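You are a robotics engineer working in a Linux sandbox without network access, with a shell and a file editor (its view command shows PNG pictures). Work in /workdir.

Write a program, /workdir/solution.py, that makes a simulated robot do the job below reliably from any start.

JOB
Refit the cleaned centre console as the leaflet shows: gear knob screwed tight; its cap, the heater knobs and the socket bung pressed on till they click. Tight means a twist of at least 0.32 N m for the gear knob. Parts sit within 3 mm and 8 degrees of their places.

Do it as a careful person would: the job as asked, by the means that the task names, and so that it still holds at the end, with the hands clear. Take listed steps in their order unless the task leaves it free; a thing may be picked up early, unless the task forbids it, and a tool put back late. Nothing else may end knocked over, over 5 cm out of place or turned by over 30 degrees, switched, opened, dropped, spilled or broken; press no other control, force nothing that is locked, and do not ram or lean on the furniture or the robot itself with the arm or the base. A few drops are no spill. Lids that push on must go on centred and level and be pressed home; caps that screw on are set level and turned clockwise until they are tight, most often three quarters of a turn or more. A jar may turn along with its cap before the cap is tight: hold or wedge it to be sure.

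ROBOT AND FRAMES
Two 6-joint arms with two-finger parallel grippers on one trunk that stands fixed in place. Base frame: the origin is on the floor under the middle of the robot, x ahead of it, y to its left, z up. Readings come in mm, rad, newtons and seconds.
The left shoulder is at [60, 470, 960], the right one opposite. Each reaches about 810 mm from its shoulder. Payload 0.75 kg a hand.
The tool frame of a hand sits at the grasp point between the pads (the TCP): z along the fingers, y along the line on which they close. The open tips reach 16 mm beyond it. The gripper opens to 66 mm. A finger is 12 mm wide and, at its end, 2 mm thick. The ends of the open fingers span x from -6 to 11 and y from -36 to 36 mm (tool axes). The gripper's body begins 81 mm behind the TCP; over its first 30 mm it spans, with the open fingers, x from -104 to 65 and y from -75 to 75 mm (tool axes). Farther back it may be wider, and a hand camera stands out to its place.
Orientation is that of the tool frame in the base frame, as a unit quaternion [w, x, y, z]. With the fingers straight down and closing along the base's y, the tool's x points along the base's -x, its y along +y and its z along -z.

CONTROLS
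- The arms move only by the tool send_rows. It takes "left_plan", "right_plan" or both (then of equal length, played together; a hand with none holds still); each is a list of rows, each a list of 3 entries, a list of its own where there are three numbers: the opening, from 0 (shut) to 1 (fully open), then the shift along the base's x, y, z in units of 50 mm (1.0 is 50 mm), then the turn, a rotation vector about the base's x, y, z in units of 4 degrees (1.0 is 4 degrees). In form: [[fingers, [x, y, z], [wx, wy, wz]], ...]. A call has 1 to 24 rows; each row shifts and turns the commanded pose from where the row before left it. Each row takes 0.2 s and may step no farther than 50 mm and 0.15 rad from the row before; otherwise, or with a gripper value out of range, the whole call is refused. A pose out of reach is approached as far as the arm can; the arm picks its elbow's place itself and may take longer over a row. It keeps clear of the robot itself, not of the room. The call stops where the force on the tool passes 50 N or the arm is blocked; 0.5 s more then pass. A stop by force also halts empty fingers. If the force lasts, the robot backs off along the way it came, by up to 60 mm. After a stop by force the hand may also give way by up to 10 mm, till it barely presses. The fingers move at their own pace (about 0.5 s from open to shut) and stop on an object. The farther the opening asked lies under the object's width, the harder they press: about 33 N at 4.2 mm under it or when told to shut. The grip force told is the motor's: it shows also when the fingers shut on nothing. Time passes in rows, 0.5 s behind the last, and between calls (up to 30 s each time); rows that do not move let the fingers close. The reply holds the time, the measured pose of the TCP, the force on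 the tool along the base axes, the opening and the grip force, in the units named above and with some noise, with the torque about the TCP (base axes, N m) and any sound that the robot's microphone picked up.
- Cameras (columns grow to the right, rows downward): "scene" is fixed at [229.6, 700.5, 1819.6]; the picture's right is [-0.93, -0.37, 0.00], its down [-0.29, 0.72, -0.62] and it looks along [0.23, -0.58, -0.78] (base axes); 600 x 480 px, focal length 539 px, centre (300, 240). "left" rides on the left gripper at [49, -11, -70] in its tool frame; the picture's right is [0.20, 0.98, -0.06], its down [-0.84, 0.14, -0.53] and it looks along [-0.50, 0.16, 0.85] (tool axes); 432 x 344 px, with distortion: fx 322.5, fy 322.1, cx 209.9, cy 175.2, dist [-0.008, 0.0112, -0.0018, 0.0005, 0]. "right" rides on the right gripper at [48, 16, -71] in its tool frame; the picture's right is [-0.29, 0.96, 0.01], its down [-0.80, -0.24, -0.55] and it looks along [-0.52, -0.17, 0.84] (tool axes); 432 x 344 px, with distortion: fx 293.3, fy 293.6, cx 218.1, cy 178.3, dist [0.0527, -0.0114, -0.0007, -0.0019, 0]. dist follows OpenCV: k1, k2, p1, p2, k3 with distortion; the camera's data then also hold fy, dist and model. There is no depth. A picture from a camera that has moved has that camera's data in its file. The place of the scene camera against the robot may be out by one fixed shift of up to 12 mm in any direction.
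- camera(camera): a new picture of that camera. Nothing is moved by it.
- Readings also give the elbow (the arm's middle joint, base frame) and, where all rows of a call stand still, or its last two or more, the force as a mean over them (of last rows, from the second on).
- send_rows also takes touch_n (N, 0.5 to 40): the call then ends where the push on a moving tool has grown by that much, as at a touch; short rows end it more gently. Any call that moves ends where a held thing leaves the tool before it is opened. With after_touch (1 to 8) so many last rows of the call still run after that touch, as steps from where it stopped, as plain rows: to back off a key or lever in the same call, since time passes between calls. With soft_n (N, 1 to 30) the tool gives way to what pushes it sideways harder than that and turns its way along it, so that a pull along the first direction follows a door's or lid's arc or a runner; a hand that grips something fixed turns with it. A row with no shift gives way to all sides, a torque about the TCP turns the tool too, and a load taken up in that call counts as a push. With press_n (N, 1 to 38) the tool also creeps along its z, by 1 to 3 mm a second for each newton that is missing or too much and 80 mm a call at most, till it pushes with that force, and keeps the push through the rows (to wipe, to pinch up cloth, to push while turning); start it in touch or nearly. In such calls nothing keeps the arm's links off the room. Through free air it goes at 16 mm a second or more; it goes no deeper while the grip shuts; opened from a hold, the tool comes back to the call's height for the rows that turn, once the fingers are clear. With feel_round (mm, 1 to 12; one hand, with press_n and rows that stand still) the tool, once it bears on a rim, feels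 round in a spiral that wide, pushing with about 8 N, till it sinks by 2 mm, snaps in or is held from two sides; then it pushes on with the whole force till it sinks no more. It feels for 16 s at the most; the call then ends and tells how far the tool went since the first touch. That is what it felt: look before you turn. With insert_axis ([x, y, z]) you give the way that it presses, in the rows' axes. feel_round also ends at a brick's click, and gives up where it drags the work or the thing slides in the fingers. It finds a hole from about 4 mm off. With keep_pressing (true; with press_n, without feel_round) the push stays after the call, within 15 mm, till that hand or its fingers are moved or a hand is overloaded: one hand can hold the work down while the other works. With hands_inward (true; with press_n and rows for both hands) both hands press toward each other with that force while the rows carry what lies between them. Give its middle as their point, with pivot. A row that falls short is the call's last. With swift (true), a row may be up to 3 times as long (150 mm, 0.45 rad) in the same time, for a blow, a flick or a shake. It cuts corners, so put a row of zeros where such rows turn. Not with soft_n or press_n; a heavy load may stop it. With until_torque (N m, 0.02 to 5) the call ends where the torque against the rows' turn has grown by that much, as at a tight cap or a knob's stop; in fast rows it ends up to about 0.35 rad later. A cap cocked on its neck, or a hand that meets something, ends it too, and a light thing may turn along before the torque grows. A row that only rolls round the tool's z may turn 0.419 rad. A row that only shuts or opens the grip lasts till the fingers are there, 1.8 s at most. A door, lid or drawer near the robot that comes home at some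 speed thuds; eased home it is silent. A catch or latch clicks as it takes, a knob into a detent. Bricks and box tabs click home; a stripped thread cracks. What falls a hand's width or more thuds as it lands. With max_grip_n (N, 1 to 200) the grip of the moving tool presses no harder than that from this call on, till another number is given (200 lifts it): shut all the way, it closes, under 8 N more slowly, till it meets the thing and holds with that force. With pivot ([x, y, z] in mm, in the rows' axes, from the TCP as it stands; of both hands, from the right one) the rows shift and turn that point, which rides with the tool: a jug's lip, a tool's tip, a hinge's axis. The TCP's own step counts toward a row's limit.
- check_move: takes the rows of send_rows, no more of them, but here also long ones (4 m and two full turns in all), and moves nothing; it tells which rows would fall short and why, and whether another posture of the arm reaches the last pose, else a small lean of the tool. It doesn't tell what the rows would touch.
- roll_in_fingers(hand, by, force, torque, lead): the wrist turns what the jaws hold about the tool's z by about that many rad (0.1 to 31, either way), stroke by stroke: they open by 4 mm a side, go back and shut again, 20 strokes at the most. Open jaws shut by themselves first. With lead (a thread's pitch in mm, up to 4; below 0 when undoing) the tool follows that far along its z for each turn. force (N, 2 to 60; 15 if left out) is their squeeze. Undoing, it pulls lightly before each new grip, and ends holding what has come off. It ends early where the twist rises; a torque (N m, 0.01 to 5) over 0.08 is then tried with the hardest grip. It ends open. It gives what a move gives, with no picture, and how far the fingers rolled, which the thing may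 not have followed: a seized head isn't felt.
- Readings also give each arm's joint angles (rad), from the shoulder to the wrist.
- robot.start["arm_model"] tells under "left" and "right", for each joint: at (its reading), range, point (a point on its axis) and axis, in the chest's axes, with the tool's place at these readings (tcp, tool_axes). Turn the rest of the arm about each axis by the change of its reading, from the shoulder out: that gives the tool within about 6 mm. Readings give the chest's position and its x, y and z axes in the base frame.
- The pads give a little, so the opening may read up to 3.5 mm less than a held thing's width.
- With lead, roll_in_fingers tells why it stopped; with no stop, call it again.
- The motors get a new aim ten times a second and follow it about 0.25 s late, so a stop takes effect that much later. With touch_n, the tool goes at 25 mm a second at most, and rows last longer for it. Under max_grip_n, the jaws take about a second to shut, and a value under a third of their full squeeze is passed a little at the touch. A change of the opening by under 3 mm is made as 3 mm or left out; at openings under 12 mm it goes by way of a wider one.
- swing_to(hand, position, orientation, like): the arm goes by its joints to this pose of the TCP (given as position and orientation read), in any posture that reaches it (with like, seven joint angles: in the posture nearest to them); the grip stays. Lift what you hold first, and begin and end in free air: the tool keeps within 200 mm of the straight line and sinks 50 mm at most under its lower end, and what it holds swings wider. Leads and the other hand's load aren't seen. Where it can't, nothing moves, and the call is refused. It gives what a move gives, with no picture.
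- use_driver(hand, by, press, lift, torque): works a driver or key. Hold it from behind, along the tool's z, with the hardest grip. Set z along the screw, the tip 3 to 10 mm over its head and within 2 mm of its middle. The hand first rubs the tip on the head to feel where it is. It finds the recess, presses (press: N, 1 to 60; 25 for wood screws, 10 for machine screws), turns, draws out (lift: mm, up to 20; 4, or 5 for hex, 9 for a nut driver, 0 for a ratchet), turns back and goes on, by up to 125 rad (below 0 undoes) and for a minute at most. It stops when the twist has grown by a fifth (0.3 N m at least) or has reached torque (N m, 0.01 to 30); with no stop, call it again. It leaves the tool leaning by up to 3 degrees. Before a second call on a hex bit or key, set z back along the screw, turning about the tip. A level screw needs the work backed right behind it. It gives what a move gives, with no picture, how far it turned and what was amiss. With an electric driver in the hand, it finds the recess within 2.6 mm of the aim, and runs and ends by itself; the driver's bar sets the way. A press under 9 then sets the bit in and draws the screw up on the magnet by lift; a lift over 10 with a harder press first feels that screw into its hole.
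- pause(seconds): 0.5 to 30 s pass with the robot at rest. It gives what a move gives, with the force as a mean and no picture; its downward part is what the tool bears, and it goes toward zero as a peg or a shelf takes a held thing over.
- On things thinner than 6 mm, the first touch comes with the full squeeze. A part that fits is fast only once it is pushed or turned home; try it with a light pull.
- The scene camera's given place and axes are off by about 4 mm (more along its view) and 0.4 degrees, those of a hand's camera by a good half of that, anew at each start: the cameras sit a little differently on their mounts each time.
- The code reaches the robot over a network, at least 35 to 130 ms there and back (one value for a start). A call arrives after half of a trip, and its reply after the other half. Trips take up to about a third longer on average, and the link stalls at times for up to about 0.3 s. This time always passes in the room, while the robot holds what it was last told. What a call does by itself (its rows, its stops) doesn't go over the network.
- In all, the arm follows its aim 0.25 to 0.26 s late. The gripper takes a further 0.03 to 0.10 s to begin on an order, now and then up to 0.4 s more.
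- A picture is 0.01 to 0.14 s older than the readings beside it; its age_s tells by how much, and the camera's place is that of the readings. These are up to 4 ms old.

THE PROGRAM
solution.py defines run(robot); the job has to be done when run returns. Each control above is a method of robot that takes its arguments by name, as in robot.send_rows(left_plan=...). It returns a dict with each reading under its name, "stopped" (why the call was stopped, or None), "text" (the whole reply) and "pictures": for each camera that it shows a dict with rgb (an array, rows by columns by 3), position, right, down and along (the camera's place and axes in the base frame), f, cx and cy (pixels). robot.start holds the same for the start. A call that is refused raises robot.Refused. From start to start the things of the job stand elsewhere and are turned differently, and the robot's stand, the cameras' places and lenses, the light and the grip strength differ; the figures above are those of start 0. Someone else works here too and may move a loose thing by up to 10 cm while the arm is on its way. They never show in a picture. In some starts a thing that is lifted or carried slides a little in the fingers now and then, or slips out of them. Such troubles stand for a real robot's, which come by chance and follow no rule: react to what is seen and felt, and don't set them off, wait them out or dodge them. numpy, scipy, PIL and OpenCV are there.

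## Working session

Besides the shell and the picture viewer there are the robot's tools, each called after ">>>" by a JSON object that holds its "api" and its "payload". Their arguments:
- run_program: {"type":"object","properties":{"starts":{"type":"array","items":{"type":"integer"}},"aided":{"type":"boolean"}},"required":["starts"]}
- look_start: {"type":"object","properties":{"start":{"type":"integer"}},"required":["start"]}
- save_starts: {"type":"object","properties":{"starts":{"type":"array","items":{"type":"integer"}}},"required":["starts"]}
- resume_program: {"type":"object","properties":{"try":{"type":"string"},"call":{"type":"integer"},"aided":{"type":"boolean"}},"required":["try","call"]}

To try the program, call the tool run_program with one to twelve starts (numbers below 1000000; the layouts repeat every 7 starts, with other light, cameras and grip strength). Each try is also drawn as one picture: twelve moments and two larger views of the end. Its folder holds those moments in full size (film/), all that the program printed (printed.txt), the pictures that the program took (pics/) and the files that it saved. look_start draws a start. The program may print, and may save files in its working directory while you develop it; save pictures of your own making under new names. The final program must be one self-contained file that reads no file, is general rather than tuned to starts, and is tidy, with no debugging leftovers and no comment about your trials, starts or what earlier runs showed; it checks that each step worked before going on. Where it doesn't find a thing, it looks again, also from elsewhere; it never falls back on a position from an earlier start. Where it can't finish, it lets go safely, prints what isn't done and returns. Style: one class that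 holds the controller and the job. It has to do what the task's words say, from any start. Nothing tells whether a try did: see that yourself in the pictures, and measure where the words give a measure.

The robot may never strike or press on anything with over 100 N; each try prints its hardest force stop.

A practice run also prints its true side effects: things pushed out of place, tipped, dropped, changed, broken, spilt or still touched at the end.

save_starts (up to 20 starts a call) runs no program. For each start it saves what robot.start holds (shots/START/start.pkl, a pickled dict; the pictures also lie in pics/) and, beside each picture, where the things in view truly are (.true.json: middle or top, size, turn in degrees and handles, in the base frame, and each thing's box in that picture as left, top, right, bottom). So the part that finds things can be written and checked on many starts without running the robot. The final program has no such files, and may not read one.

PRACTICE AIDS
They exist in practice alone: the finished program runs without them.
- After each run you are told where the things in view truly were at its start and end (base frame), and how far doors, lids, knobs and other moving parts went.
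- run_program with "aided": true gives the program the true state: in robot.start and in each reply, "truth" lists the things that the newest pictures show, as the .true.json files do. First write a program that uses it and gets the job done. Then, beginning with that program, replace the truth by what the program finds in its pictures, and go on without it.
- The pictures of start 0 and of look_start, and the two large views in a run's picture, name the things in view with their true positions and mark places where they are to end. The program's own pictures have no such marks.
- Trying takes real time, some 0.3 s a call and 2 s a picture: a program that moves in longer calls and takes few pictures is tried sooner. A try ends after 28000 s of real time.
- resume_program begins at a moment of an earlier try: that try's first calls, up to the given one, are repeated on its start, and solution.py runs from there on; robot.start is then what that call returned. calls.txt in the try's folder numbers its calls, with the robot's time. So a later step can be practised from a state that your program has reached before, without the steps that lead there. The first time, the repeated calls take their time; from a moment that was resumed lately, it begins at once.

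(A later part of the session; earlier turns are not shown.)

```bash
cd /workdir && cat src/o_work.py
```

```text
    # ------------------------------------------------------------ handling parts

    def standoff(self, hand, pose):
        """A pose behind a grip, with room for the open fingers, from which the camera sees the part well."""
        back, balls, blocks = pose @ shift(12, 0, -48), gripper_balls(FULL_GAP), self.obstacles()
        back = back @ turn_y(max(0.25 - self.angles_for(hand, back)[4], 0) / 2)
        poses = [self.raised(hand, back, back[2, 3] + lift) for lift in (0, 10, 20, 40, 70)]
        return next((pose for pose in poses if self.room(pose, balls, blocks) > 12), poses[-1])

    def take(self, hand, part, grip):
        """Goes in from the standoff and grips a part; tells whether it got there."""
        self.arms[hand].gap, goal = grip.loose, part.pose @ grip.pose
        if self.glide(hand, goal @ shift(z=-20 - part.kind.bite)) and self.creep(hand, goal, goal[:3, 2]):
            self.close_on(hand, part, grip)
            return True
        self.let_go(hand)
        return False

    def threaded(self, part):
        """Whether a part sits on the lever's thread, so that lifting it would lift the console."""
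        off = inverse(self.on_console(LEVER_X, 0, LEVER_TOP)) @ part.pose
        return part.kind.fit == "screw" and norm(off[:2, 3]) < 5 and off[2, 3] < 1 and lean_of(off) < 10 * DEG

    def lift(self, hand, height):
        """Lifts the held part; tells whether it came free."""
        start = self.tool(hand)
        return self.glide(hand, self.raised(hand, start, start[2, 3] + height)) and self.push(hand) > -13

    def pick(self, part, move):
        """Takes a part and, unless it is on its thread, lifts it; tells whether it is in the hand."""
        hand, planned = move.hand, part.pose
        self.arms[hand].gap = FULL_GAP
        if not self.travel(hand, self.standoff(hand, part.pose @ move.grip.pose)):
            return False
        part.lost = not self.measure(self.look(hand), part, spread(8, 8, 1, 0.4, 0.4, 6) + toppled(planned) * ASKEW, 40)
        moved = norm(as_step(inverse(planned) @ part.pose) * [1, 1, 1, 60, 60, 60]) > 12
        if part.lost or moved or not self.take(hand, part, move.grip):
            return False
        start = self.tool(hand)
        if self.threaded(part) or self.lift(hand, 20) and self.check_hold(hand):
            return True
        self.glide(hand, start)
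        self.let_go(hand)
        return False

    def close_on(self, hand, part, grip):
        """Shuts the fingers, which centre the part and set it square between them."""
        arm = self.arms[hand]
        self.set_gap(hand, grip.firm)
        contact = inverse(grip.pose) @ grip.contact
        off = as_step(inverse(self.tool(hand) @ contact) @ part.pose @ grip.contact) * [1, 0, 1, 0, 1, len(part.kind.widths) == 1]
        arm.part, arm.grip, arm.origin = part, grip, part.pose
        arm.hold = contact @ as_pose(off) @ inverse(grip.contact)

    def let_go(self, hand):
        """Stops pushing, frees the part and draws the fingers back."""
        arm = self.arms[hand]
        self.ease(hand)
        pose = self.tool(hand)
        if arm.part:
            arm.part.pose = pose @ arm.hold
            self.set_gap(hand, arm.grip.loose if arm.part.kind.hollow else max(arm.grip.loose, self.gap(hand) + 10))
            arm.part = None
        self.glide(hand, pose @ shift(z=-40))
        arm.gap = FULL_GAP
        self.glide(hand, self.standoff(hand, pose), pace=5)

    def sink(self, hand, goal, point, entry):
        """Lowers the tool, slowly at the entry and at the end, till it is there or held up; gives the height that is left."""
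        left, aside = self.miss(hand, goal, -UP, point)
        stalled = 0
        while left > -1 and stalled < 6 and self.push(hand) < 11:
            length = 8 if 10 < left < entry - 6 else 3.5
            if not self.nudge(hand, -UP, length, -0.5 * aside * (norm(aside) > (0.5 if left > entry - 2 else 1.5))):
                break
            before, (left, aside) = left, self.miss(hand, goal, -UP, point)
            stalled = stalled + length if before - left < 0.25 * length else 0
        return left

    def insert(self, hand, goal, entry):
        """Brings the held part down into its seat, stirring it where it catches; gives the height that is left.

        A part that has entered is stirred only a little, for it would drag the console along.
        """
        foot = carry(self.arms[hand].hold, self.arms[hand].part.kind.mouth * UP / 2)
        self.creep(hand, shift(z=entry + 2.5) @ goal, -UP, foot)
        left, radius = self.sink(hand, goal, foot, entry), 1.5
        while entry and left > 2.2 and radius < (5 if left > entry - 2.5 else 3):
            self.stir(hand, radius)
            before, left, radius = left, self.miss(hand, goal, -UP, foot)[0], radius + 1
            if before - left > 1.5:
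                left = self.sink(hand, goal, foot, left + 4)
                radius = 1.5 if before - left > 5 else radius
        return left

    def press_home(self, hand, depth, hardest):
        """Presses down harder and harder, at last with stirring, till the part clicks, has gone this far or stays put."""
        rest, start = self.arms[hand].command, self.tool(hand)[2, 3]
        force = sunk = 0
        while sunk < depth and not self.clicked:
            at_limit = max(force - 12, self.push(hand)) > hardest
            done = self.stir(hand, 2.5) if at_limit else self.lean_on(hand, shift(z=-sunk) @ rest, force)
            before, sunk = sunk, max(sunk, start - self.tool(hand)[2, 3])
            if not done or at_limit and sunk - before < 0.7:
                return
            force += 4 * (sunk - before < 2 and not at_limit)

    def press_again(self, hand, part, grip, proud):
        """Presses on the middle of a part with the shut fingers; an open one is gripped for it instead."""
        if part.kind.open:
            if not self.take(hand, part, grip):
                return
        else:
            top, corner = carry(part.pose, part.kind.height * self.scale * UP), np.array([8 if grip.lean else 3, 0, 16])
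            goal = leaning_tool(top, bearing(hand, top), grip.lean) @ shift(*-corner)
            self.set_gap(hand, 0)
            self.travel(hand, self.raised(hand, goal, goal[2, 3] + 15))
            self.creep(hand, shift(z=3) @ goal, -UP, corner)
            self.sink(hand, shift(z=-proud - 3) @ goal, corner, 0)
        self.press_home(hand, proud + 5, HARD_PRESS)
        self.let_go(hand)

    def confirm(self, view, kind, pose):
        """The best fit of a part on the console that stays close to a pose."""
        outline, doubt = part_outline(kind, self.scale, True), doubt_of(kind, spread(1, 1, 1.2, 1, 1, 2))
        pose = inverse(view.pose) @ pose
        return max(fit_edges(view, outline, pose, doubt, (3, 2, 2)), fit_edges(view, outline, pose, doubt),
                   best_fit(view, outline, [pose], doubt, 8, reaches=(3, 2)), key=lambda fit: fit.support)

    def inspect(self, hand, part):
        """Looks where a part that was let go has come to rest; gives its height over its seat, if it is square to that."""
        view, kind = self.look(hand), part.kind
        self.watch_console(view)
        seat = self.on_console(*part.seat)
        seat = seat @ turn_z(yaw_of(inverse(seat) @ part.pose) * kind.round)
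        poses = [inverse(view.pose) @ part.pose @ as_pose([0, 0, 0, x, y, 0]) for x in (0, -0.2, 0.2) for y in (0, -0.2, 0.2)]
        other = best_fit(view, part_outline(kind, self.scale, True), poses, doubt_of(kind, spread(3, 3, 5, 8, 8, 6)), 40, 4)
        home = self.confirm(view, kind, seat)
        lead = other.support - home.support
        if 0.03 < lead < 0.2 and np.abs(self.skin(part, other.pose) - self.skin(part, home.pose)).max() > 2:
            second = self.glance(hand, carry(seat, kind.sunk * UP), 170, 20)
            self.sight_console(second)
            lead += self.confirm(second, kind, view.pose @ other.pose).support - self.confirm(second, kind, seat).support
        fit = other if lead > 0.08 else home
        part.pose = view.pose @ fit.pose
        part.lost = part.upset = fit.support < 0.5
        off = as_step(inverse(seat) @ part.pose)
        return off[2] if not part.lost and norm(off[:2]) < 3.5 and norm(off[3:]) < 7 * DEG else np.inf

    def see_home(self, hand, part, grip):
        """Checks a part that was let go on its seat, and presses it down if it stands proud; tells whether it is home."""
        for presses in range(3):
            proud = self.inspect(hand, part)
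            if self.clicked and proud < 5 or part.kind.fit != "click" and proud < 2:
                return True
            if proud > part.kind.entry + 3 * (not part.kind.open) or presses == 2:
                return False
            self.press_again(hand, part, grip, proud)

    def put_back(self, hand):
        """Returns the held part to where it was taken, or leaves it where it is caught."""
        arm, start = self.arms[hand], self.tool(hand)
        if self.lift(hand, 20 + 2 * arm.part.kind.mouth):
            level = arm.origin @ inverse(arm.hold)
            goal = level if self.feasible(hand, level) else arm.origin @ arm.grip.pose
            self.hop(hand, self.raised(hand, goal, goal[2, 3] + 20))
            self.insert(hand, goal, 0)
            self.unload(hand)
        else:
            self.glide(hand, start)
        self.let_go(hand)

    def after_slip(self, part, move):
        """Gives up a part that has slipped; tells whether it fell on its seat and is home all the same."""
        self.let_go(move.hand)
        part.lost = part.upset = True
        if not move.entry or norm((part.pose - move.end)[:2, 3]) > 20:
            return False
        part.pose = move.end
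        return self.see_home(move.hand, part, move.grip)

    def put(self, part, move):
        """Takes the held part to the end of its move and leaves it there; tells whether it is fitted."""
        hand, arm, kind = move.hand, self.arms[move.hand], part.kind
        relative = inverse(self.on_console()) @ move.end

        def above(height):
            return shift(z=height) @ self.on_console() @ relative @ inverse(arm.hold)

        if self.threaded(part):
            return self.screw(hand, part)
        self.sounds, entry, height = "", move.entry, move.height
        self.travel(hand, self.raised(hand, above(height + 25), 0))
        for _ in range(3):
            view = self.holds(hand) and self.glide(hand, above(height + 12)) and self.check_hold(hand)
            if view and height == move.height > 0 and not self.threaded(part):
                self.watch_console(view)
            if not self.holds(hand) or self.threaded(part):
                return self.after_slip(part, move)
            if not view or not self.feasible(hand, above(entry + 4)):
                self.put_back(hand)
                return False
            self.glide(hand, above(entry + 10))
            left = self.insert(hand, above(0), entry)
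            if left < (entry - 2 if kind.hollow or kind.fit == "click" else 3.2) or not entry:
                break
            entry = height = min(entry, max(left + 2, kind.sunk * self.scale))
        if not move.entry:
            self.unload(hand)
            self.let_go(hand)
            part.pose = move.end
            return False
        if kind.fit == "screw":
            return self.screw(hand, part)
        if left > move.entry - 2:
            self.put_back(hand)
            return False
        if kind.fit == "click" or left > 1.5:
            self.press_home(hand, left + (6 if kind.fit == "click" else 3), FIRM_PRESS)
        self.let_go(hand)
        return self.see_home(hand, part, move.grip)

    # ------------------------------------------------------------ screwing

    def orbit(self, hand, pose, axis, direction):
        """Poses of the tool round an upright axis, 5 degrees apart, for as far as the arm goes with ease."""
        balls, blocks, poses = gripper_balls(FULL_GAP), self.fixtures, [pose]
        step = shift(*axis) @ turn_z(direction * 5 * DEG) @ shift(*-axis)
        limit = min(self.strain(hand, poses, balls, blocks), 3) + 0.6
        while len(poses) < 25 and self.strain(hand, [step @ poses[-1]], balls, blocks) < limit:
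            poses.append(step @ poses[-1])
        return poses

    def stroke(self, hand, knob, torques):
        """Turns the held knob clockwise as far as the arm goes, noting the torques; tells whether it will go no farther.

        Once it resists, the steps are small and the hand bears down, which keeps the console from turning along.
        """
        arm, done = self.arms[hand], False
        waist = arm.grip.contact[:3, 3]
        axis = carry(self.tool(hand) @ arm.hold, waist)
        level = upright(self.tool(hand) @ arm.hold @ shift(*waist)) @ shift(*-waist)
        path = [self.angles_for(hand, pose) for pose in self.orbit(hand, level @ inverse(arm.hold), axis, -1)[1:]]
        while path and not done:
            count, press = (1, 20) if torques[-1] > SNUG else (3, 7)
            if not self.follow(hand, path[:count], learn=0, press=press):
                break
            torques.append(self.readings[hand + "_ft_torque"][2])
            path, done = path[count:], torques[-1] > AMPLE or min(torques[-6:]) > SNUG
        knob.pose = shift(*carry(self.tool(hand) @ arm.hold, waist) - waist)
        return done

    def regrip(self, hand, knob, middle):
        """Opens, swings back round the knob from a middle grip and takes it again; tells whether it is held."""
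        self.glide(hand, self.tool(hand), learn=0)
        self.set_gap(hand, FULL_GAP)
        self.arms[hand].part = None
        axis, pose = knob.pose[:3, 3], knob.pose @ middle.pose
        path = self.orbit(hand, pose, axis, -1)[12::-1] + self.orbit(hand, pose, axis, 1)[1:13]
        first = np.argmin([norm(as_step(inverse(self.tool(hand)) @ pose)[3:]) for pose in path])
        self.follow(hand, [self.angles_for(hand, pose) for pose in path[first:][-24:]], learn=0.4)
        self.measure(self.look(hand), knob, spread(2.5, 2.5, 2, 0.4, 0.4, 0), 14)
        knob.pose = shift(*knob.pose[:3, 3])
        grip = self.grip(knob.kind, middle.heading + yaw_of(path[-1] @ inverse(pose)), middle.lean)
        self.creep(hand, knob.pose @ grip.pose, -UP, (3, 0, 3), within=1.2)
        self.close_on(hand, knob, grip)
        return self.holds(hand)

    def screw(self, hand, knob):
        """Turns the held gear knob, stroke by stroke; tells whether it ended tight and down on the collar."""
        axis = self.on_console(LEVER_X, 0, THREAD_START)[:3, 3]
        grips = [self.grip(knob.kind, bearing(hand, axis), lean * DEG) for lean in range(0, 45, 4)]
        middle = max(grips, key=lambda grip: min(len(self.orbit(hand, shift(*axis) @ grip.pose, axis, 1)), 10))
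        torques = [0.0]
        for _ in range(90):
            if self.stroke(hand, knob, torques) or not self.regrip(hand, knob, middle):
                break
        drift = (knob.pose[:3, 3] - axis)[:2]
        self.estimate[30:32] += drift
        self.slide += 1 + norm(drift) / 2
        self.let_go(hand)
        proud = self.inspect(hand, knob)
        if proud < 3 and max(torques[-6:]) > TIGHT or proud > 9:
            return proud < 3
        raise RuntimeError("the gear knob would not screw down tight")

    # ------------------------------------------------------------ the job

    def neighbours(self, part, pose, distance):
        """The other loose parts within a distance of a pose, nearest first."""
        others = sorted(self.parts, key=lambda other: norm((other.pose - pose)[:2, 3]))
        return [other for other in others
                if other is not part and not other.fitted and not other.lost and norm((other.pose - pose)[:2, 3]) < distance]

    def set_aside(self, part, crowded):
        """Sets a loose part down well away from a crowded place; tells whether a hand could try."""
        for spot in self.resting_spots(part):
            move = self.plan(part, part.pose, shift(*spot) @ turn_z(yaw_of(part.pose)))
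            if move.hand and norm(spot - crowded[:3, 3]) > 120:
                if self.pick(part, move):
                    self.put(part, move)
                if part.lost:
                    self.search(part)
                return True
        return False

    def hemmed_in(self, part):
        """The loose parts that would be much harder to take once this one stands on its seat."""
        seat, costs = self.on_console(*part.seat), []
        others = self.neighbours(part, seat, 160)
        for pose in (seat, part.pose):
            part.pose = pose
            costs.append([self.plan(other, other.pose, other.pose).cost for other in others])
        return [other for other, then, now in zip(others, *costs) if then > now + 2.5]

    def fit_part(self, part):
        """Brings a part to its seat, with a few more tries where something goes wrong."""
        for other in self.hemmed_in(part):
            self.set_aside(other, other.pose)
        for _ in range(12):
            if part.lost:
                self.search(part)
            move = self.route(part)
            if move.hand and self.pick(part, move) and self.put(part, move):
                part.fitted = True
                return
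            if not move.hand and not any(self.set_aside(other, part.pose) for other in self.neighbours(part, part.pose, 120)):
                raise RuntimeError(f"no hand can take the {part.name} where it lies")
        raise RuntimeError(f"the {part.name} would not go home")

    def refit(self):
        """Does the leaflet's steps in their order, as far as they can be done."""
        try:
            self.survey()
            for part in self.parts:
                self.fit_part(part)
        except (RuntimeError, self.robot.Refused) as reason:
            left = [part.name for part in self.parts if not part.fitted] or ["all parts"]
            print(f"Stopped because {reason}. Not fitted: {', '.join(left)}.")
        for hand, arm in self.arms.items():
            if arm.part:
                self.put_back(hand)
            self.park(hand)


def run(robot):
    ConsoleFitter(robot).refit()
```

```bash
cd /workdir && cat src/k_control.py src/l_look.py
```

```text
# ---------------------------------------------------------------- the controller and the job

class ConsoleFitter:
    """Drives both arms and refits the console."""

    def __init__(self, robot):
        self.robot = robot
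        self.readings = dict(robot.start)
        self.first_estimate = np.array([0.0] * 30 + [0, 0, 0, 0, 1])
        self.estimate, self.doubt = self.first_estimate.copy(), np.diag(FIRST_DOUBT ** 2)
        self.sightings = []
        self.slide = 0.0
        self.sounds = ""
        self.parts = []
        self.fixtures = []
        self.screens = []
        self.ground = np.empty((0, 3))
        self.arms = {}
        for hand in SHOULDERS:
            mount = inverse(self.read_pose(hand)) @ make_view(robot.start["pictures"][hand]).stated
            command = arm_pose(hand, self.angles(hand) - joint_give(self.angles(hand), ARM_WEIGHTS))
            self.arms[hand] = Record(command=command, heading=np.zeros(6), gap=FULL_GAP, mount=mount, greys=[],
                                     part=None, hold=None, grip=None, origin=None, parked=False)

    # ------------------------------------------------------------ what is known

    @property
    def scale(self):
        return self.estimate[34]

    @property
    def table(self):
        return self.estimate[32] - CONSOLE_HEIGHT * self.scale

    @property
    def clicked(self):
        return self.sounds.rfind("snap") > self.sounds.rfind("pop")

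    def bench(self, margin=0):
        return block(np.eye(4), (2000, 2000), self.table + margin)

    def on_console(self, x=0.0, y=0.0, z=0.0):
        return console_pose(self.estimate) @ shift(x * self.scale, y * self.scale, z * self.scale)

    def read_pose(self, hand):
        pose = shift(*self.readings[hand + "_position"])
        pose[:3, :3] = Rotation.from_quat(np.roll(self.readings[hand + "_orientation"], -1)).as_matrix()
        return pose

    def angles(self, hand):
        return arm_angles(hand, self.read_pose(hand))

    def gap(self, hand):
        return self.readings[hand + "_finger_gap"]

    def push(self, hand):
        return self.readings[hand + "_force"][2]

    def tool(self, hand, angles=None):
        """The tool's true pose, now or at these read angles."""
        return true_pose(hand, self.angles(hand) if angles is None else angles, self.estimate[ARM_ERRORS[hand]])

    def angles_for(self, hand, pose):
        """The angles that are read when the tool truly is at this pose."""
        errors = self.estimate[ARM_ERRORS[hand]]
        return arm_angles(hand, shift(*-errors[6:]) @ pose) - errors[:6]

    def mount(self, hand):
        return as_pose(self.estimate[MOUNT_ERRORS[hand]]) @ self.arms[hand].mount

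    def reaches(self, hand, pose):
        angles = self.angles_for(hand, pose)
        return bool(np.all((angles > LOWEST_ANGLES) & (angles < HIGHEST_ANGLES - 0.05)))

    def skin(self, part, pose=None):
        return carry(part.pose if pose is None else pose, part.kind.skin * self.scale)

    def lying(self, kind, tilt, spin=0.0):
        """The pose of a part that rests on the ground with some tilt, its middle over the origin."""
        pose = turn_y(tilt) @ turn_z(spin) @ shift(z=-kind.height * self.scale / 2)
        return shift(z=-carry(pose, kind.skin * self.scale)[:, 2].min()) @ pose if tilt else turn_z(spin)

    def obstacles(self, ignored=None):
        """Blocks for everything that stands on the table."""
        lever = self.on_console(LEVER_X, 0, LEVER_TOP)
        blocks = self.fixtures + [block(self.on_console(), CONSOLE_HALF * self.scale, self.estimate[32], 12),
                                  block(lever, (6, 6), lever[2, 3], 6)]
        for y in (-SPINDLE_Y, SPINDLE_Y):
            spindle = self.on_console(HEATER_X, y, SPINDLE_TOP)
            blocks.append(block(spindle, (4, 4), spindle[2, 3], 4))
        for part in self.parts:
            if not (part is ignored or part.lost or any(part is arm.part for arm in self.arms.values())):
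                middle = part.pose @ shift(z=part.kind.height * self.scale / 2)
                half = np.hypot(part.kind.half, toppled(middle) * part.kind.height / 2) * self.scale
                blocks.append(block(middle, half, self.skin(part)[:, 2].max(), half[0] * part.kind.round))
        return blocks

    def room(self, pose, balls, blocks):
        """The least distance of balls that ride on the tool from the blocks."""
        return (block_distances(blocks, carry(pose, balls[:, :3])) - balls[:, 3]).min()

    # ------------------------------------------------------------ moving

    def send(self, hand, commands, **options):
        """Takes the commanded pose through these poses; tells whether all rows ran."""
        arm, rows = self.arms[hand], []
        for command in commands:
            rows += rows_between(arm.command, command, arm.gap / FULL_GAP)
            arm.command = command
        arm.parked = False
        for first in range(0, len(rows), 24):
            reply = self.robot.send_rows(**{hand + "_plan": rows[first:first + 24]}, **options)
            self.readings.update(reply)
            self.sounds += reply.get("heard", "")
            if reply["stopped"]:
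                arm.command = self.read_pose(hand)
                return False
        return True

    def follow(self, hand, path, learn=0.7, press=0.0, **options):
        """Goes through joint angles, leading each joint by its sag and its friction; what is missed is made up next time."""
        arm, commands = self.arms[hand], []
        start = last = self.angles(hand)
        for angles in path:
            moves = np.abs(angles - last) > 0.0006
            arm.heading = np.where(moves, np.sign(angles - last), arm.heading)
            last = np.where(moves, angles, last)
            commands.append(arm_pose(hand, angles - joint_give(angles, ARM_WEIGHTS - press * UP) + JOINT_PLAY * arm.heading))
        done = self.send(hand, commands, **options)
        if done:
            reached = self.read_pose(hand)
            meant = arm_pose(hand, self.angles(hand) + learn * (path[-1] - self.angles(hand)) * (last != start))
            missed = as_step(inverse(meant) @ reached)
            arm.command = arm.command @ as_pose(missed / max(1, norm(missed[:3]) / 8, norm(missed[3:]) / 0.04))
        return done

    def glide(self, hand, goal, pace=10.0, **options):
        """Goes straight to a pose, by so many mm a row."""
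        start = self.tool(hand)
        step = as_step(inverse(start) @ goal)
        count = int(max(norm(step[:3]), 200 * norm(step[3:])) / pace) + 1
        return self.follow(hand, [self.angles_for(hand, blend(start, goal, (n + 1) / count)) for n in range(count)], **options)

    def miss(self, hand, goal, way, point=(0, 0, 12)):
        """How far a point that rides on the tool still has to go along a way, and how far it is to the side."""
        offset = carry(self.tool(hand), point) - carry(goal, point)
        return -offset @ way, offset - (offset @ way) * way

    def swung(self, hand, way, aside):
        """The commanded pose moved across a way by the wrist alone, whose joints stick least."""
        x, y, _ = np.linalg.solve(np.column_stack([self.tool(hand)[:3, :2], way]), aside) / HAND
        return self.arms[hand].command @ shift(z=-HAND) @ as_pose([0, 0, 0, -y, x, 0]) @ shift(z=HAND)

    def nudge(self, hand, way, length, aside=(0, 0, 0)):
        return self.send(hand, [shift(*way * length) @ self.swung(hand, way, aside)])

    def stir(self, hand, radius):
        """Takes the fingertips once round a small level circle."""
        commands = [self.swung(hand, -UP, point) for point in circle(0, 0, 0, radius, 8)[:, :3]]
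        return self.send(hand, commands + [self.arms[hand].command])

    def creep(self, hand, goal, way, point=(0, 0, 12), within=0.8):
        """Goes the last millimetres to a pose in small, corrected steps; tells whether it got there."""
        spare = self.miss(hand, goal, way, point)[0] + 9
        for _ in range(12):
            ahead, aside = self.miss(hand, goal, way, point)
            if spare < 0 or ahead < 1.2 and norm(aside) < within or ahead < -2.5 or self.push(hand) > 20:
                break
            length = np.clip(0.6 * ahead, 1.5, 6) if ahead > 1.2 else 0
            spare -= length
            if not self.nudge(hand, way, length, -0.6 * aside * (norm(aside) > 0.4)):
                return False
        return self.miss(hand, goal, way, point)[0] < 3

    def lean_on(self, hand, rest, force):
        """Presses down with about this force, from a commanded pose at which the tool just touches."""
        return self.send(hand, [arm_pose(hand, arm_angles(hand, rest) + joint_give(self.angles(hand), (0, 0, force)))] * 2)

    def ease(self, hand):
        """Takes the push off, but not so far that the hand would pull."""
        for _ in range(4):
            if self.push(hand) > 7:
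                self.lean_on(hand, self.arms[hand].command, 0.9 * (5 - self.push(hand)))

    def unload(self, hand):
        """Takes the push off till the tool begins to rise."""
        self.ease(hand)
        start = self.tool(hand)[2, 3]
        for _ in range(8):
            if self.tool(hand)[2, 3] > start + 0.4 or not self.nudge(hand, UP, 2):
                break

    def raised(self, hand, pose, height):
        """The pose lifted to a height, and drawn towards the shoulder as far as the arm's reach needs."""
        pose = shift(z=max(height - pose[2, 3], 0)) @ pose
        inward = shift(*3 * unit((SHOULDERS[hand] - pose[:3, 3])[:2]))
        for _ in range(80):
            if self.angles_for(hand, pose)[2] > LOWEST_ANGLES[2] - 0.03:
                break
            pose = inward @ pose
        return pose

    def travel(self, hand, goal):
        """Goes to a pose by the lowest way that keeps well clear of everything."""
        for other, arm in self.arms.items():
            if other != hand and not arm.parked:
                self.park(other)
        return self.hop(hand, goal)

    def hop(self, hand, goal):
        arm, start = self.arms[hand], self.tool(hand)
        balls = gripper_balls(max(arm.gap, self.gap(hand)))
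        if arm.part:
            balls = np.vstack([balls, np.pad(self.skin(arm.part, arm.hold), ((0, 0), (0, 1)))])
        blocks = self.obstacles() + [self.bench()]
        ends = [(pose[:3, 3], self.room(pose, balls, blocks) - 4) for pose in (start, goal)]
        for height in min(start[2, 3], goal[2, 3]) + np.arange(0, 226, 25):
            stops = [self.angles_for(hand, pose) for pose in
                     (start, self.raised(hand, start, height), self.raised(hand, goal, height), goal)]
            path = []
            for first, second in zip(stops, stops[1:]):
                step = as_step(inverse(self.tool(hand, first)) @ self.tool(hand, second))
                count = int(max(norm(step[:3]) / 28, norm(step[3:]) / 0.1) + 1.5)
                path += [first + (second - first) * np.sin(np.pi / 2 * (n + 1) / count) ** 2 for n in range(count)]
            if all(self.room(pose, balls, blocks) > min(25, *(room + 0.15 * norm(pose[:3, 3] - end) for end, room in ends))
                   for pose in (self.tool(hand, angles) for angles in path)):
                break
        return self.follow(hand, path, learn=0.5)

    def park(self, hand):
        """Takes an arm out of the other's way and out of the scene camera's view."""
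        point = SHOULDERS[hand] * [1, 1.2, 1] + [250, 0, 70]
        self.hop(hand, leaning_tool(point, 0, 0))
        self.arms[hand].parked = True

    def set_gap(self, hand, gap, **options):
        arm = self.arms[hand]
        arm.gap = float(np.clip(gap, 0, FULL_GAP))
        self.send(hand, [arm.command] * 3, **options)

    # ------------------------------------------------------------ looking

    def look(self, hand):
        """A picture from a hand's camera, placed in the room, with the fingers masked."""
        view = make_view(self.robot.camera(camera=hand)["pictures"][hand])
        view.hand, view.angles, view.gap = hand, arm_angles(hand, view.stated @ inverse(self.arms[hand].mount)), self.gap(hand)
        view.pose = self.tool(hand, view.angles) @ self.mount(hand)
        if self.arms[hand].part:
            self.arms[hand].part.pose = self.tool(hand) @ self.arms[hand].hold
        elif sum(s.hand == hand and s.angles is None for s in self.sightings) < 6:
            self.sight_fingers(view)
        for hull in finger_hulls(view.gap):
            blot(view, view.free, carry(inverse(self.mount(hand)), hull), 4)
        return view

    def hidden(self, view, parts):
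        """The view's mask less these parts."""
        free = view.free.copy()
        for part in parts:
            if not part.lost:
                blot(view, free, carry(inverse(view.pose), self.skin(part)), 4)
        return free

    def learn(self, view, sighting):
        """Takes a sighting into the estimate; while there are few, all are gone through anew."""
        self.sightings.append(sighting)
        if sum(s.hand == view.hand for s in self.sightings) > 12:
            self.estimate, self.doubt = updated(self.estimate, self.doubt, sighting, self.estimate)
        else:
            for _ in range(2):
                about, self.estimate, self.doubt = self.estimate, self.first_estimate, np.diag(FIRST_DOUBT ** 2)
                for earlier in self.sightings:
                    self.estimate, self.doubt = updated(self.estimate, self.doubt, earlier, about)
        view.pose = self.tool(view.hand, view.angles) @ self.mount(view.hand)
        for part in self.parts:
            if part.fitted:
                part.pose = self.on_console(*part.seat)

    def sight_fingers(self, view):
        """Measures where the camera sits from the outline of the fingers."""
        outline, expected = rigid(finger_outline(view.gap)), inverse(self.mount(view.hand))
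        poses = [shift(*depth * unit(expected[:3, 3])) @ expected for depth in range(-12, 13, 4)]
        fit = max((best_fit(view, outline, [pose], spread(3, 3, 3, 0.3, 0.3, 0.3), 36) for pose in poses), key=lambda fit: fit.support)
        if fit.support > 0.6:
            noise = np.linalg.inv(fit.info + np.linalg.inv(spread(9, 9, 9, 1, 1, 1))) + spread(0.15, 0.15, 0.3, 0.1, 0.1, 0.1)
            self.learn(view, Record(hand=view.hand, angles=None, mount=self.arms[view.hand].mount, pose=fit.pose,
                                    noise=noise, slide=0))

    def console_edges(self, view):
        """The edges of the console and of the parts fitted so far that should show in a view."""
        expected = inverse(view.pose) @ self.on_console()
        eye = inverse(expected)[:3, 3]
        edges = scaled(console_outline, self.scale)(eye)
        pixels = project(view, carry(expected, edges[:, :3]))
        rows = [edges[usable(view, pixels, self.hidden(view, self.parts)) | ~usable(view, pixels)]]
        for part in self.parts:
            if part.fitted:
                foot = np.array(part.seat) * self.scale
                rows.append(part_outline(part.kind, self.scale, True)(eye - foot) * ([1] * 7 + [0.3]) + np.pad(foot, (0, 5)))
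        return np.vstack(rows)

    def sight_console(self, view):
        """Measures the console in a hand's picture, which calibrates that arm; tells whether it was seen."""
        expected = inverse(view.pose) @ self.on_console()
        sighting = Record(hand=view.hand, angles=view.angles, mount=self.arms[view.hand].mount, pose=expected,
                          scale=self.scale, slide=self.slide + 0.05)
        from_tool = adjoint(inverse(self.mount(view.hand) @ expected))
        flex = from_tool @ spread(0.3, 0.3, 0.3, 0.12, 0.12, 0.12) @ from_tool.T
        jacobian = linearised(sighting, self.estimate)[1]
        doubt = jacobian @ (self.doubt + SLIDING * self.slide ** 2) @ jacobian.T + flex
        outline, free = rigid(self.console_edges(view)), self.hidden(view, [part for part in self.parts if not part.fitted])
        loose = 9 * doubt + spread(3, 3, 3, 1, 1, 1)
        slides = [expected @ shift(x, y) for x, y in itertools.product((0, -3, 3), repeat=2)]
        fit = max((fit_edges(view, outline, pose, loose, expected=expected, free=free) for pose in slides), key=lambda f: f.count)
        pushed = spread(9, 9, 0, 0, 0, 3)
        for share in (1.5, 0.6, 0.2):
            if fit.support < 0.7:
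                poses = [expected] + scatter(expected if share > 1 else fit.pose, share * (doubt + pushed), 100)
                fit = max(fit, best_fit(view, outline, poses, loose + pushed, 70, 8, free), key=lambda f: f.count)
        if fit.support < 0.55 or fit.count < 50:
            return False
        sighting.pose, sighting.noise = fit.pose, np.linalg.inv(fit.info + np.linalg.inv(100 * loose)) + flex
        miss = as_step(inverse(expected) @ fit.pose)
        if miss @ np.linalg.solve(doubt + sighting.noise, miss) > 25:
            sighting.slide += 5.0
        self.slide = 0.0
        self.learn(view, sighting)
        top = project(view, carry(fit.pose, RIM_EDGES[:, :3] * [0.98, 0.93, 0] * self.scale))
        self.arms[view.hand].greys += sample(view.soft, top[usable(view, top, free)][::4]).tolist()
        return True

    def glance(self, hand, point, distance, turn):
        """A look from elsewhere, after which the hand comes back."""
        start = self.tool(hand)
        view = self.look_at(hand, point, distance, turn=turn)
        self.travel(hand, self.raised(hand, start, start[2, 3] + 13))
        self.glide(hand, start)
        return view

    def watch_console(self, view):
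        """Measures the console in a picture or, failing that, from farther off."""
        if self.sight_console(view):
            return
        for x, distance, turn in ((0, 220, 0), (0, 280, 0), (100, 280, 25), (-100, 280, -25)):
            if self.sight_console(self.glance(view.hand, self.on_console(x)[:3, 3], distance, turn)):
                view.pose = self.tool(view.hand, view.angles) @ self.mount(view.hand)
                return
            self.slide += 10
        raise RuntimeError("the console could no longer be seen")

    def grey(self, hand):
        """The console's colour as a hand's camera shows it."""
        return np.median(self.arms[hand].greys, axis=0)

    def colour(self, view, kind, pose):
        """The colour of a part's top (pose: in the camera's frame), with the console's grey as one."""
        pixels = project(view, carry(pose, kind.face * self.scale))
        shown = usable(view, pixels)
        return np.median(sample(view.rgb, pixels[shown | ~shown.any()]), axis=0) / self.grey(view.hand)

    def looks_like(self, part, colour):
        """Whether a colour suits a part."""
        if part.kind is not SWITCH:
            return {DARK: colour.mean() < 0.95, LIGHT: colour.mean() > 0.8}.get(part.kind.shade, True)
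        if part.colour is None:
            return colour.max() > 0.7
        known = np.array([other.colour for other in self.parts if other.kind is SWITCH and other.colour is not None])
        return colour.max() > 0.7 and abs(tint(colour) - tint(part.colour)) < abs(tint(colour) - tint(known)).min() + 0.2

    def overlap(self, thing, other):
        first, second = (carry(one.pose, one.kind.height * self.scale / 2 * UP) for one in (thing, other))
        return norm((first - second)[:2]) < 0.8 * self.scale * (thing.kind.half.min() + other.kind.half.min())

    def may_be(self, part, thing):
        """Whether a thing that was seen suits a part and is not another one whose place is known."""
        others = [other for other in self.parts
                  if other is not part and not other.lost and (other.kind is part.kind or not other.fitted)]
        return (thing.kind is part.kind and (toppled(thing.pose) or self.looks_like(part, thing.colour))
                and not any(self.overlap(thing, other) for other in others))

    def measure(self, view, part, doubt, radius):
        """Fits a part near where it is thought to be; tells whether it is there."""
        kind, things = part.kind, []
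        for turn in kind.lookalikes + [self.lying(kind, ON_HEAD)] * part.upset:
            poses = [inverse(view.pose) @ part.pose @ turn]
            fit = best_fit(view, part_outline(kind, self.scale), poses, doubt_of(kind, doubt), radius, 3)
            pose = view.pose @ fit.pose
            thing = Record(kind=kind, pose=pose, colour=self.colour(view, kind, fit.pose), score=fit.support - ODD * toppled(pose))
            if fit.support > 0.5 and fit.seen > 0.35 and self.may_be(part, thing):
                things.append(thing)
        part.pose = max(things, key=lambda thing: thing.score, default=part).pose
        return bool(things)

    def holds(self, hand):
        return abs(self.gap(hand) - self.arms[hand].grip.held) < 8

    def check_hold(self, hand):
        """Measures how the part sits in the fingers; gives the picture, or nothing if the part is gone."""
        arm, view = self.arms[hand], self.look(hand)
        kind, expected = arm.part.kind, inverse(self.mount(hand)) @ arm.hold
        pads = inverse(arm.hold) @ inverse(arm.grip.pose) @ arm.grip.contact
        outline, turn = part_outline(kind, self.scale), adjoint(pads)
        fit = fit_edges(view, outline, expected, doubt_of(kind, turn @ spread(0.5, 0.4, 0.6, 0.5, 0.8, 0.6) @ turn.T))
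        for pivot, twist, drop in SLIDES:
            pose = shift(*-drop * view.pose[2, :3]) @ expected @ pads @ turn_y(pivot * DEG) @ turn_z(twist * DEG) @ inverse(pads)
            slid = best_fit(view, outline, [pose], doubt_of(kind, turn @ spread(3, 0.6, 5, 1, 8, 2) @ turn.T), 30)
            fit = slid if slid.support > fit.support + 0.1 else fit
            if fit.support > 0.65:
                break
        if fit.support < 0.35 or not self.holds(hand):
            return None
        arm.hold = self.mount(hand) @ fit.pose
        arm.part.pose = self.tool(hand) @ arm.hold
        return view
```

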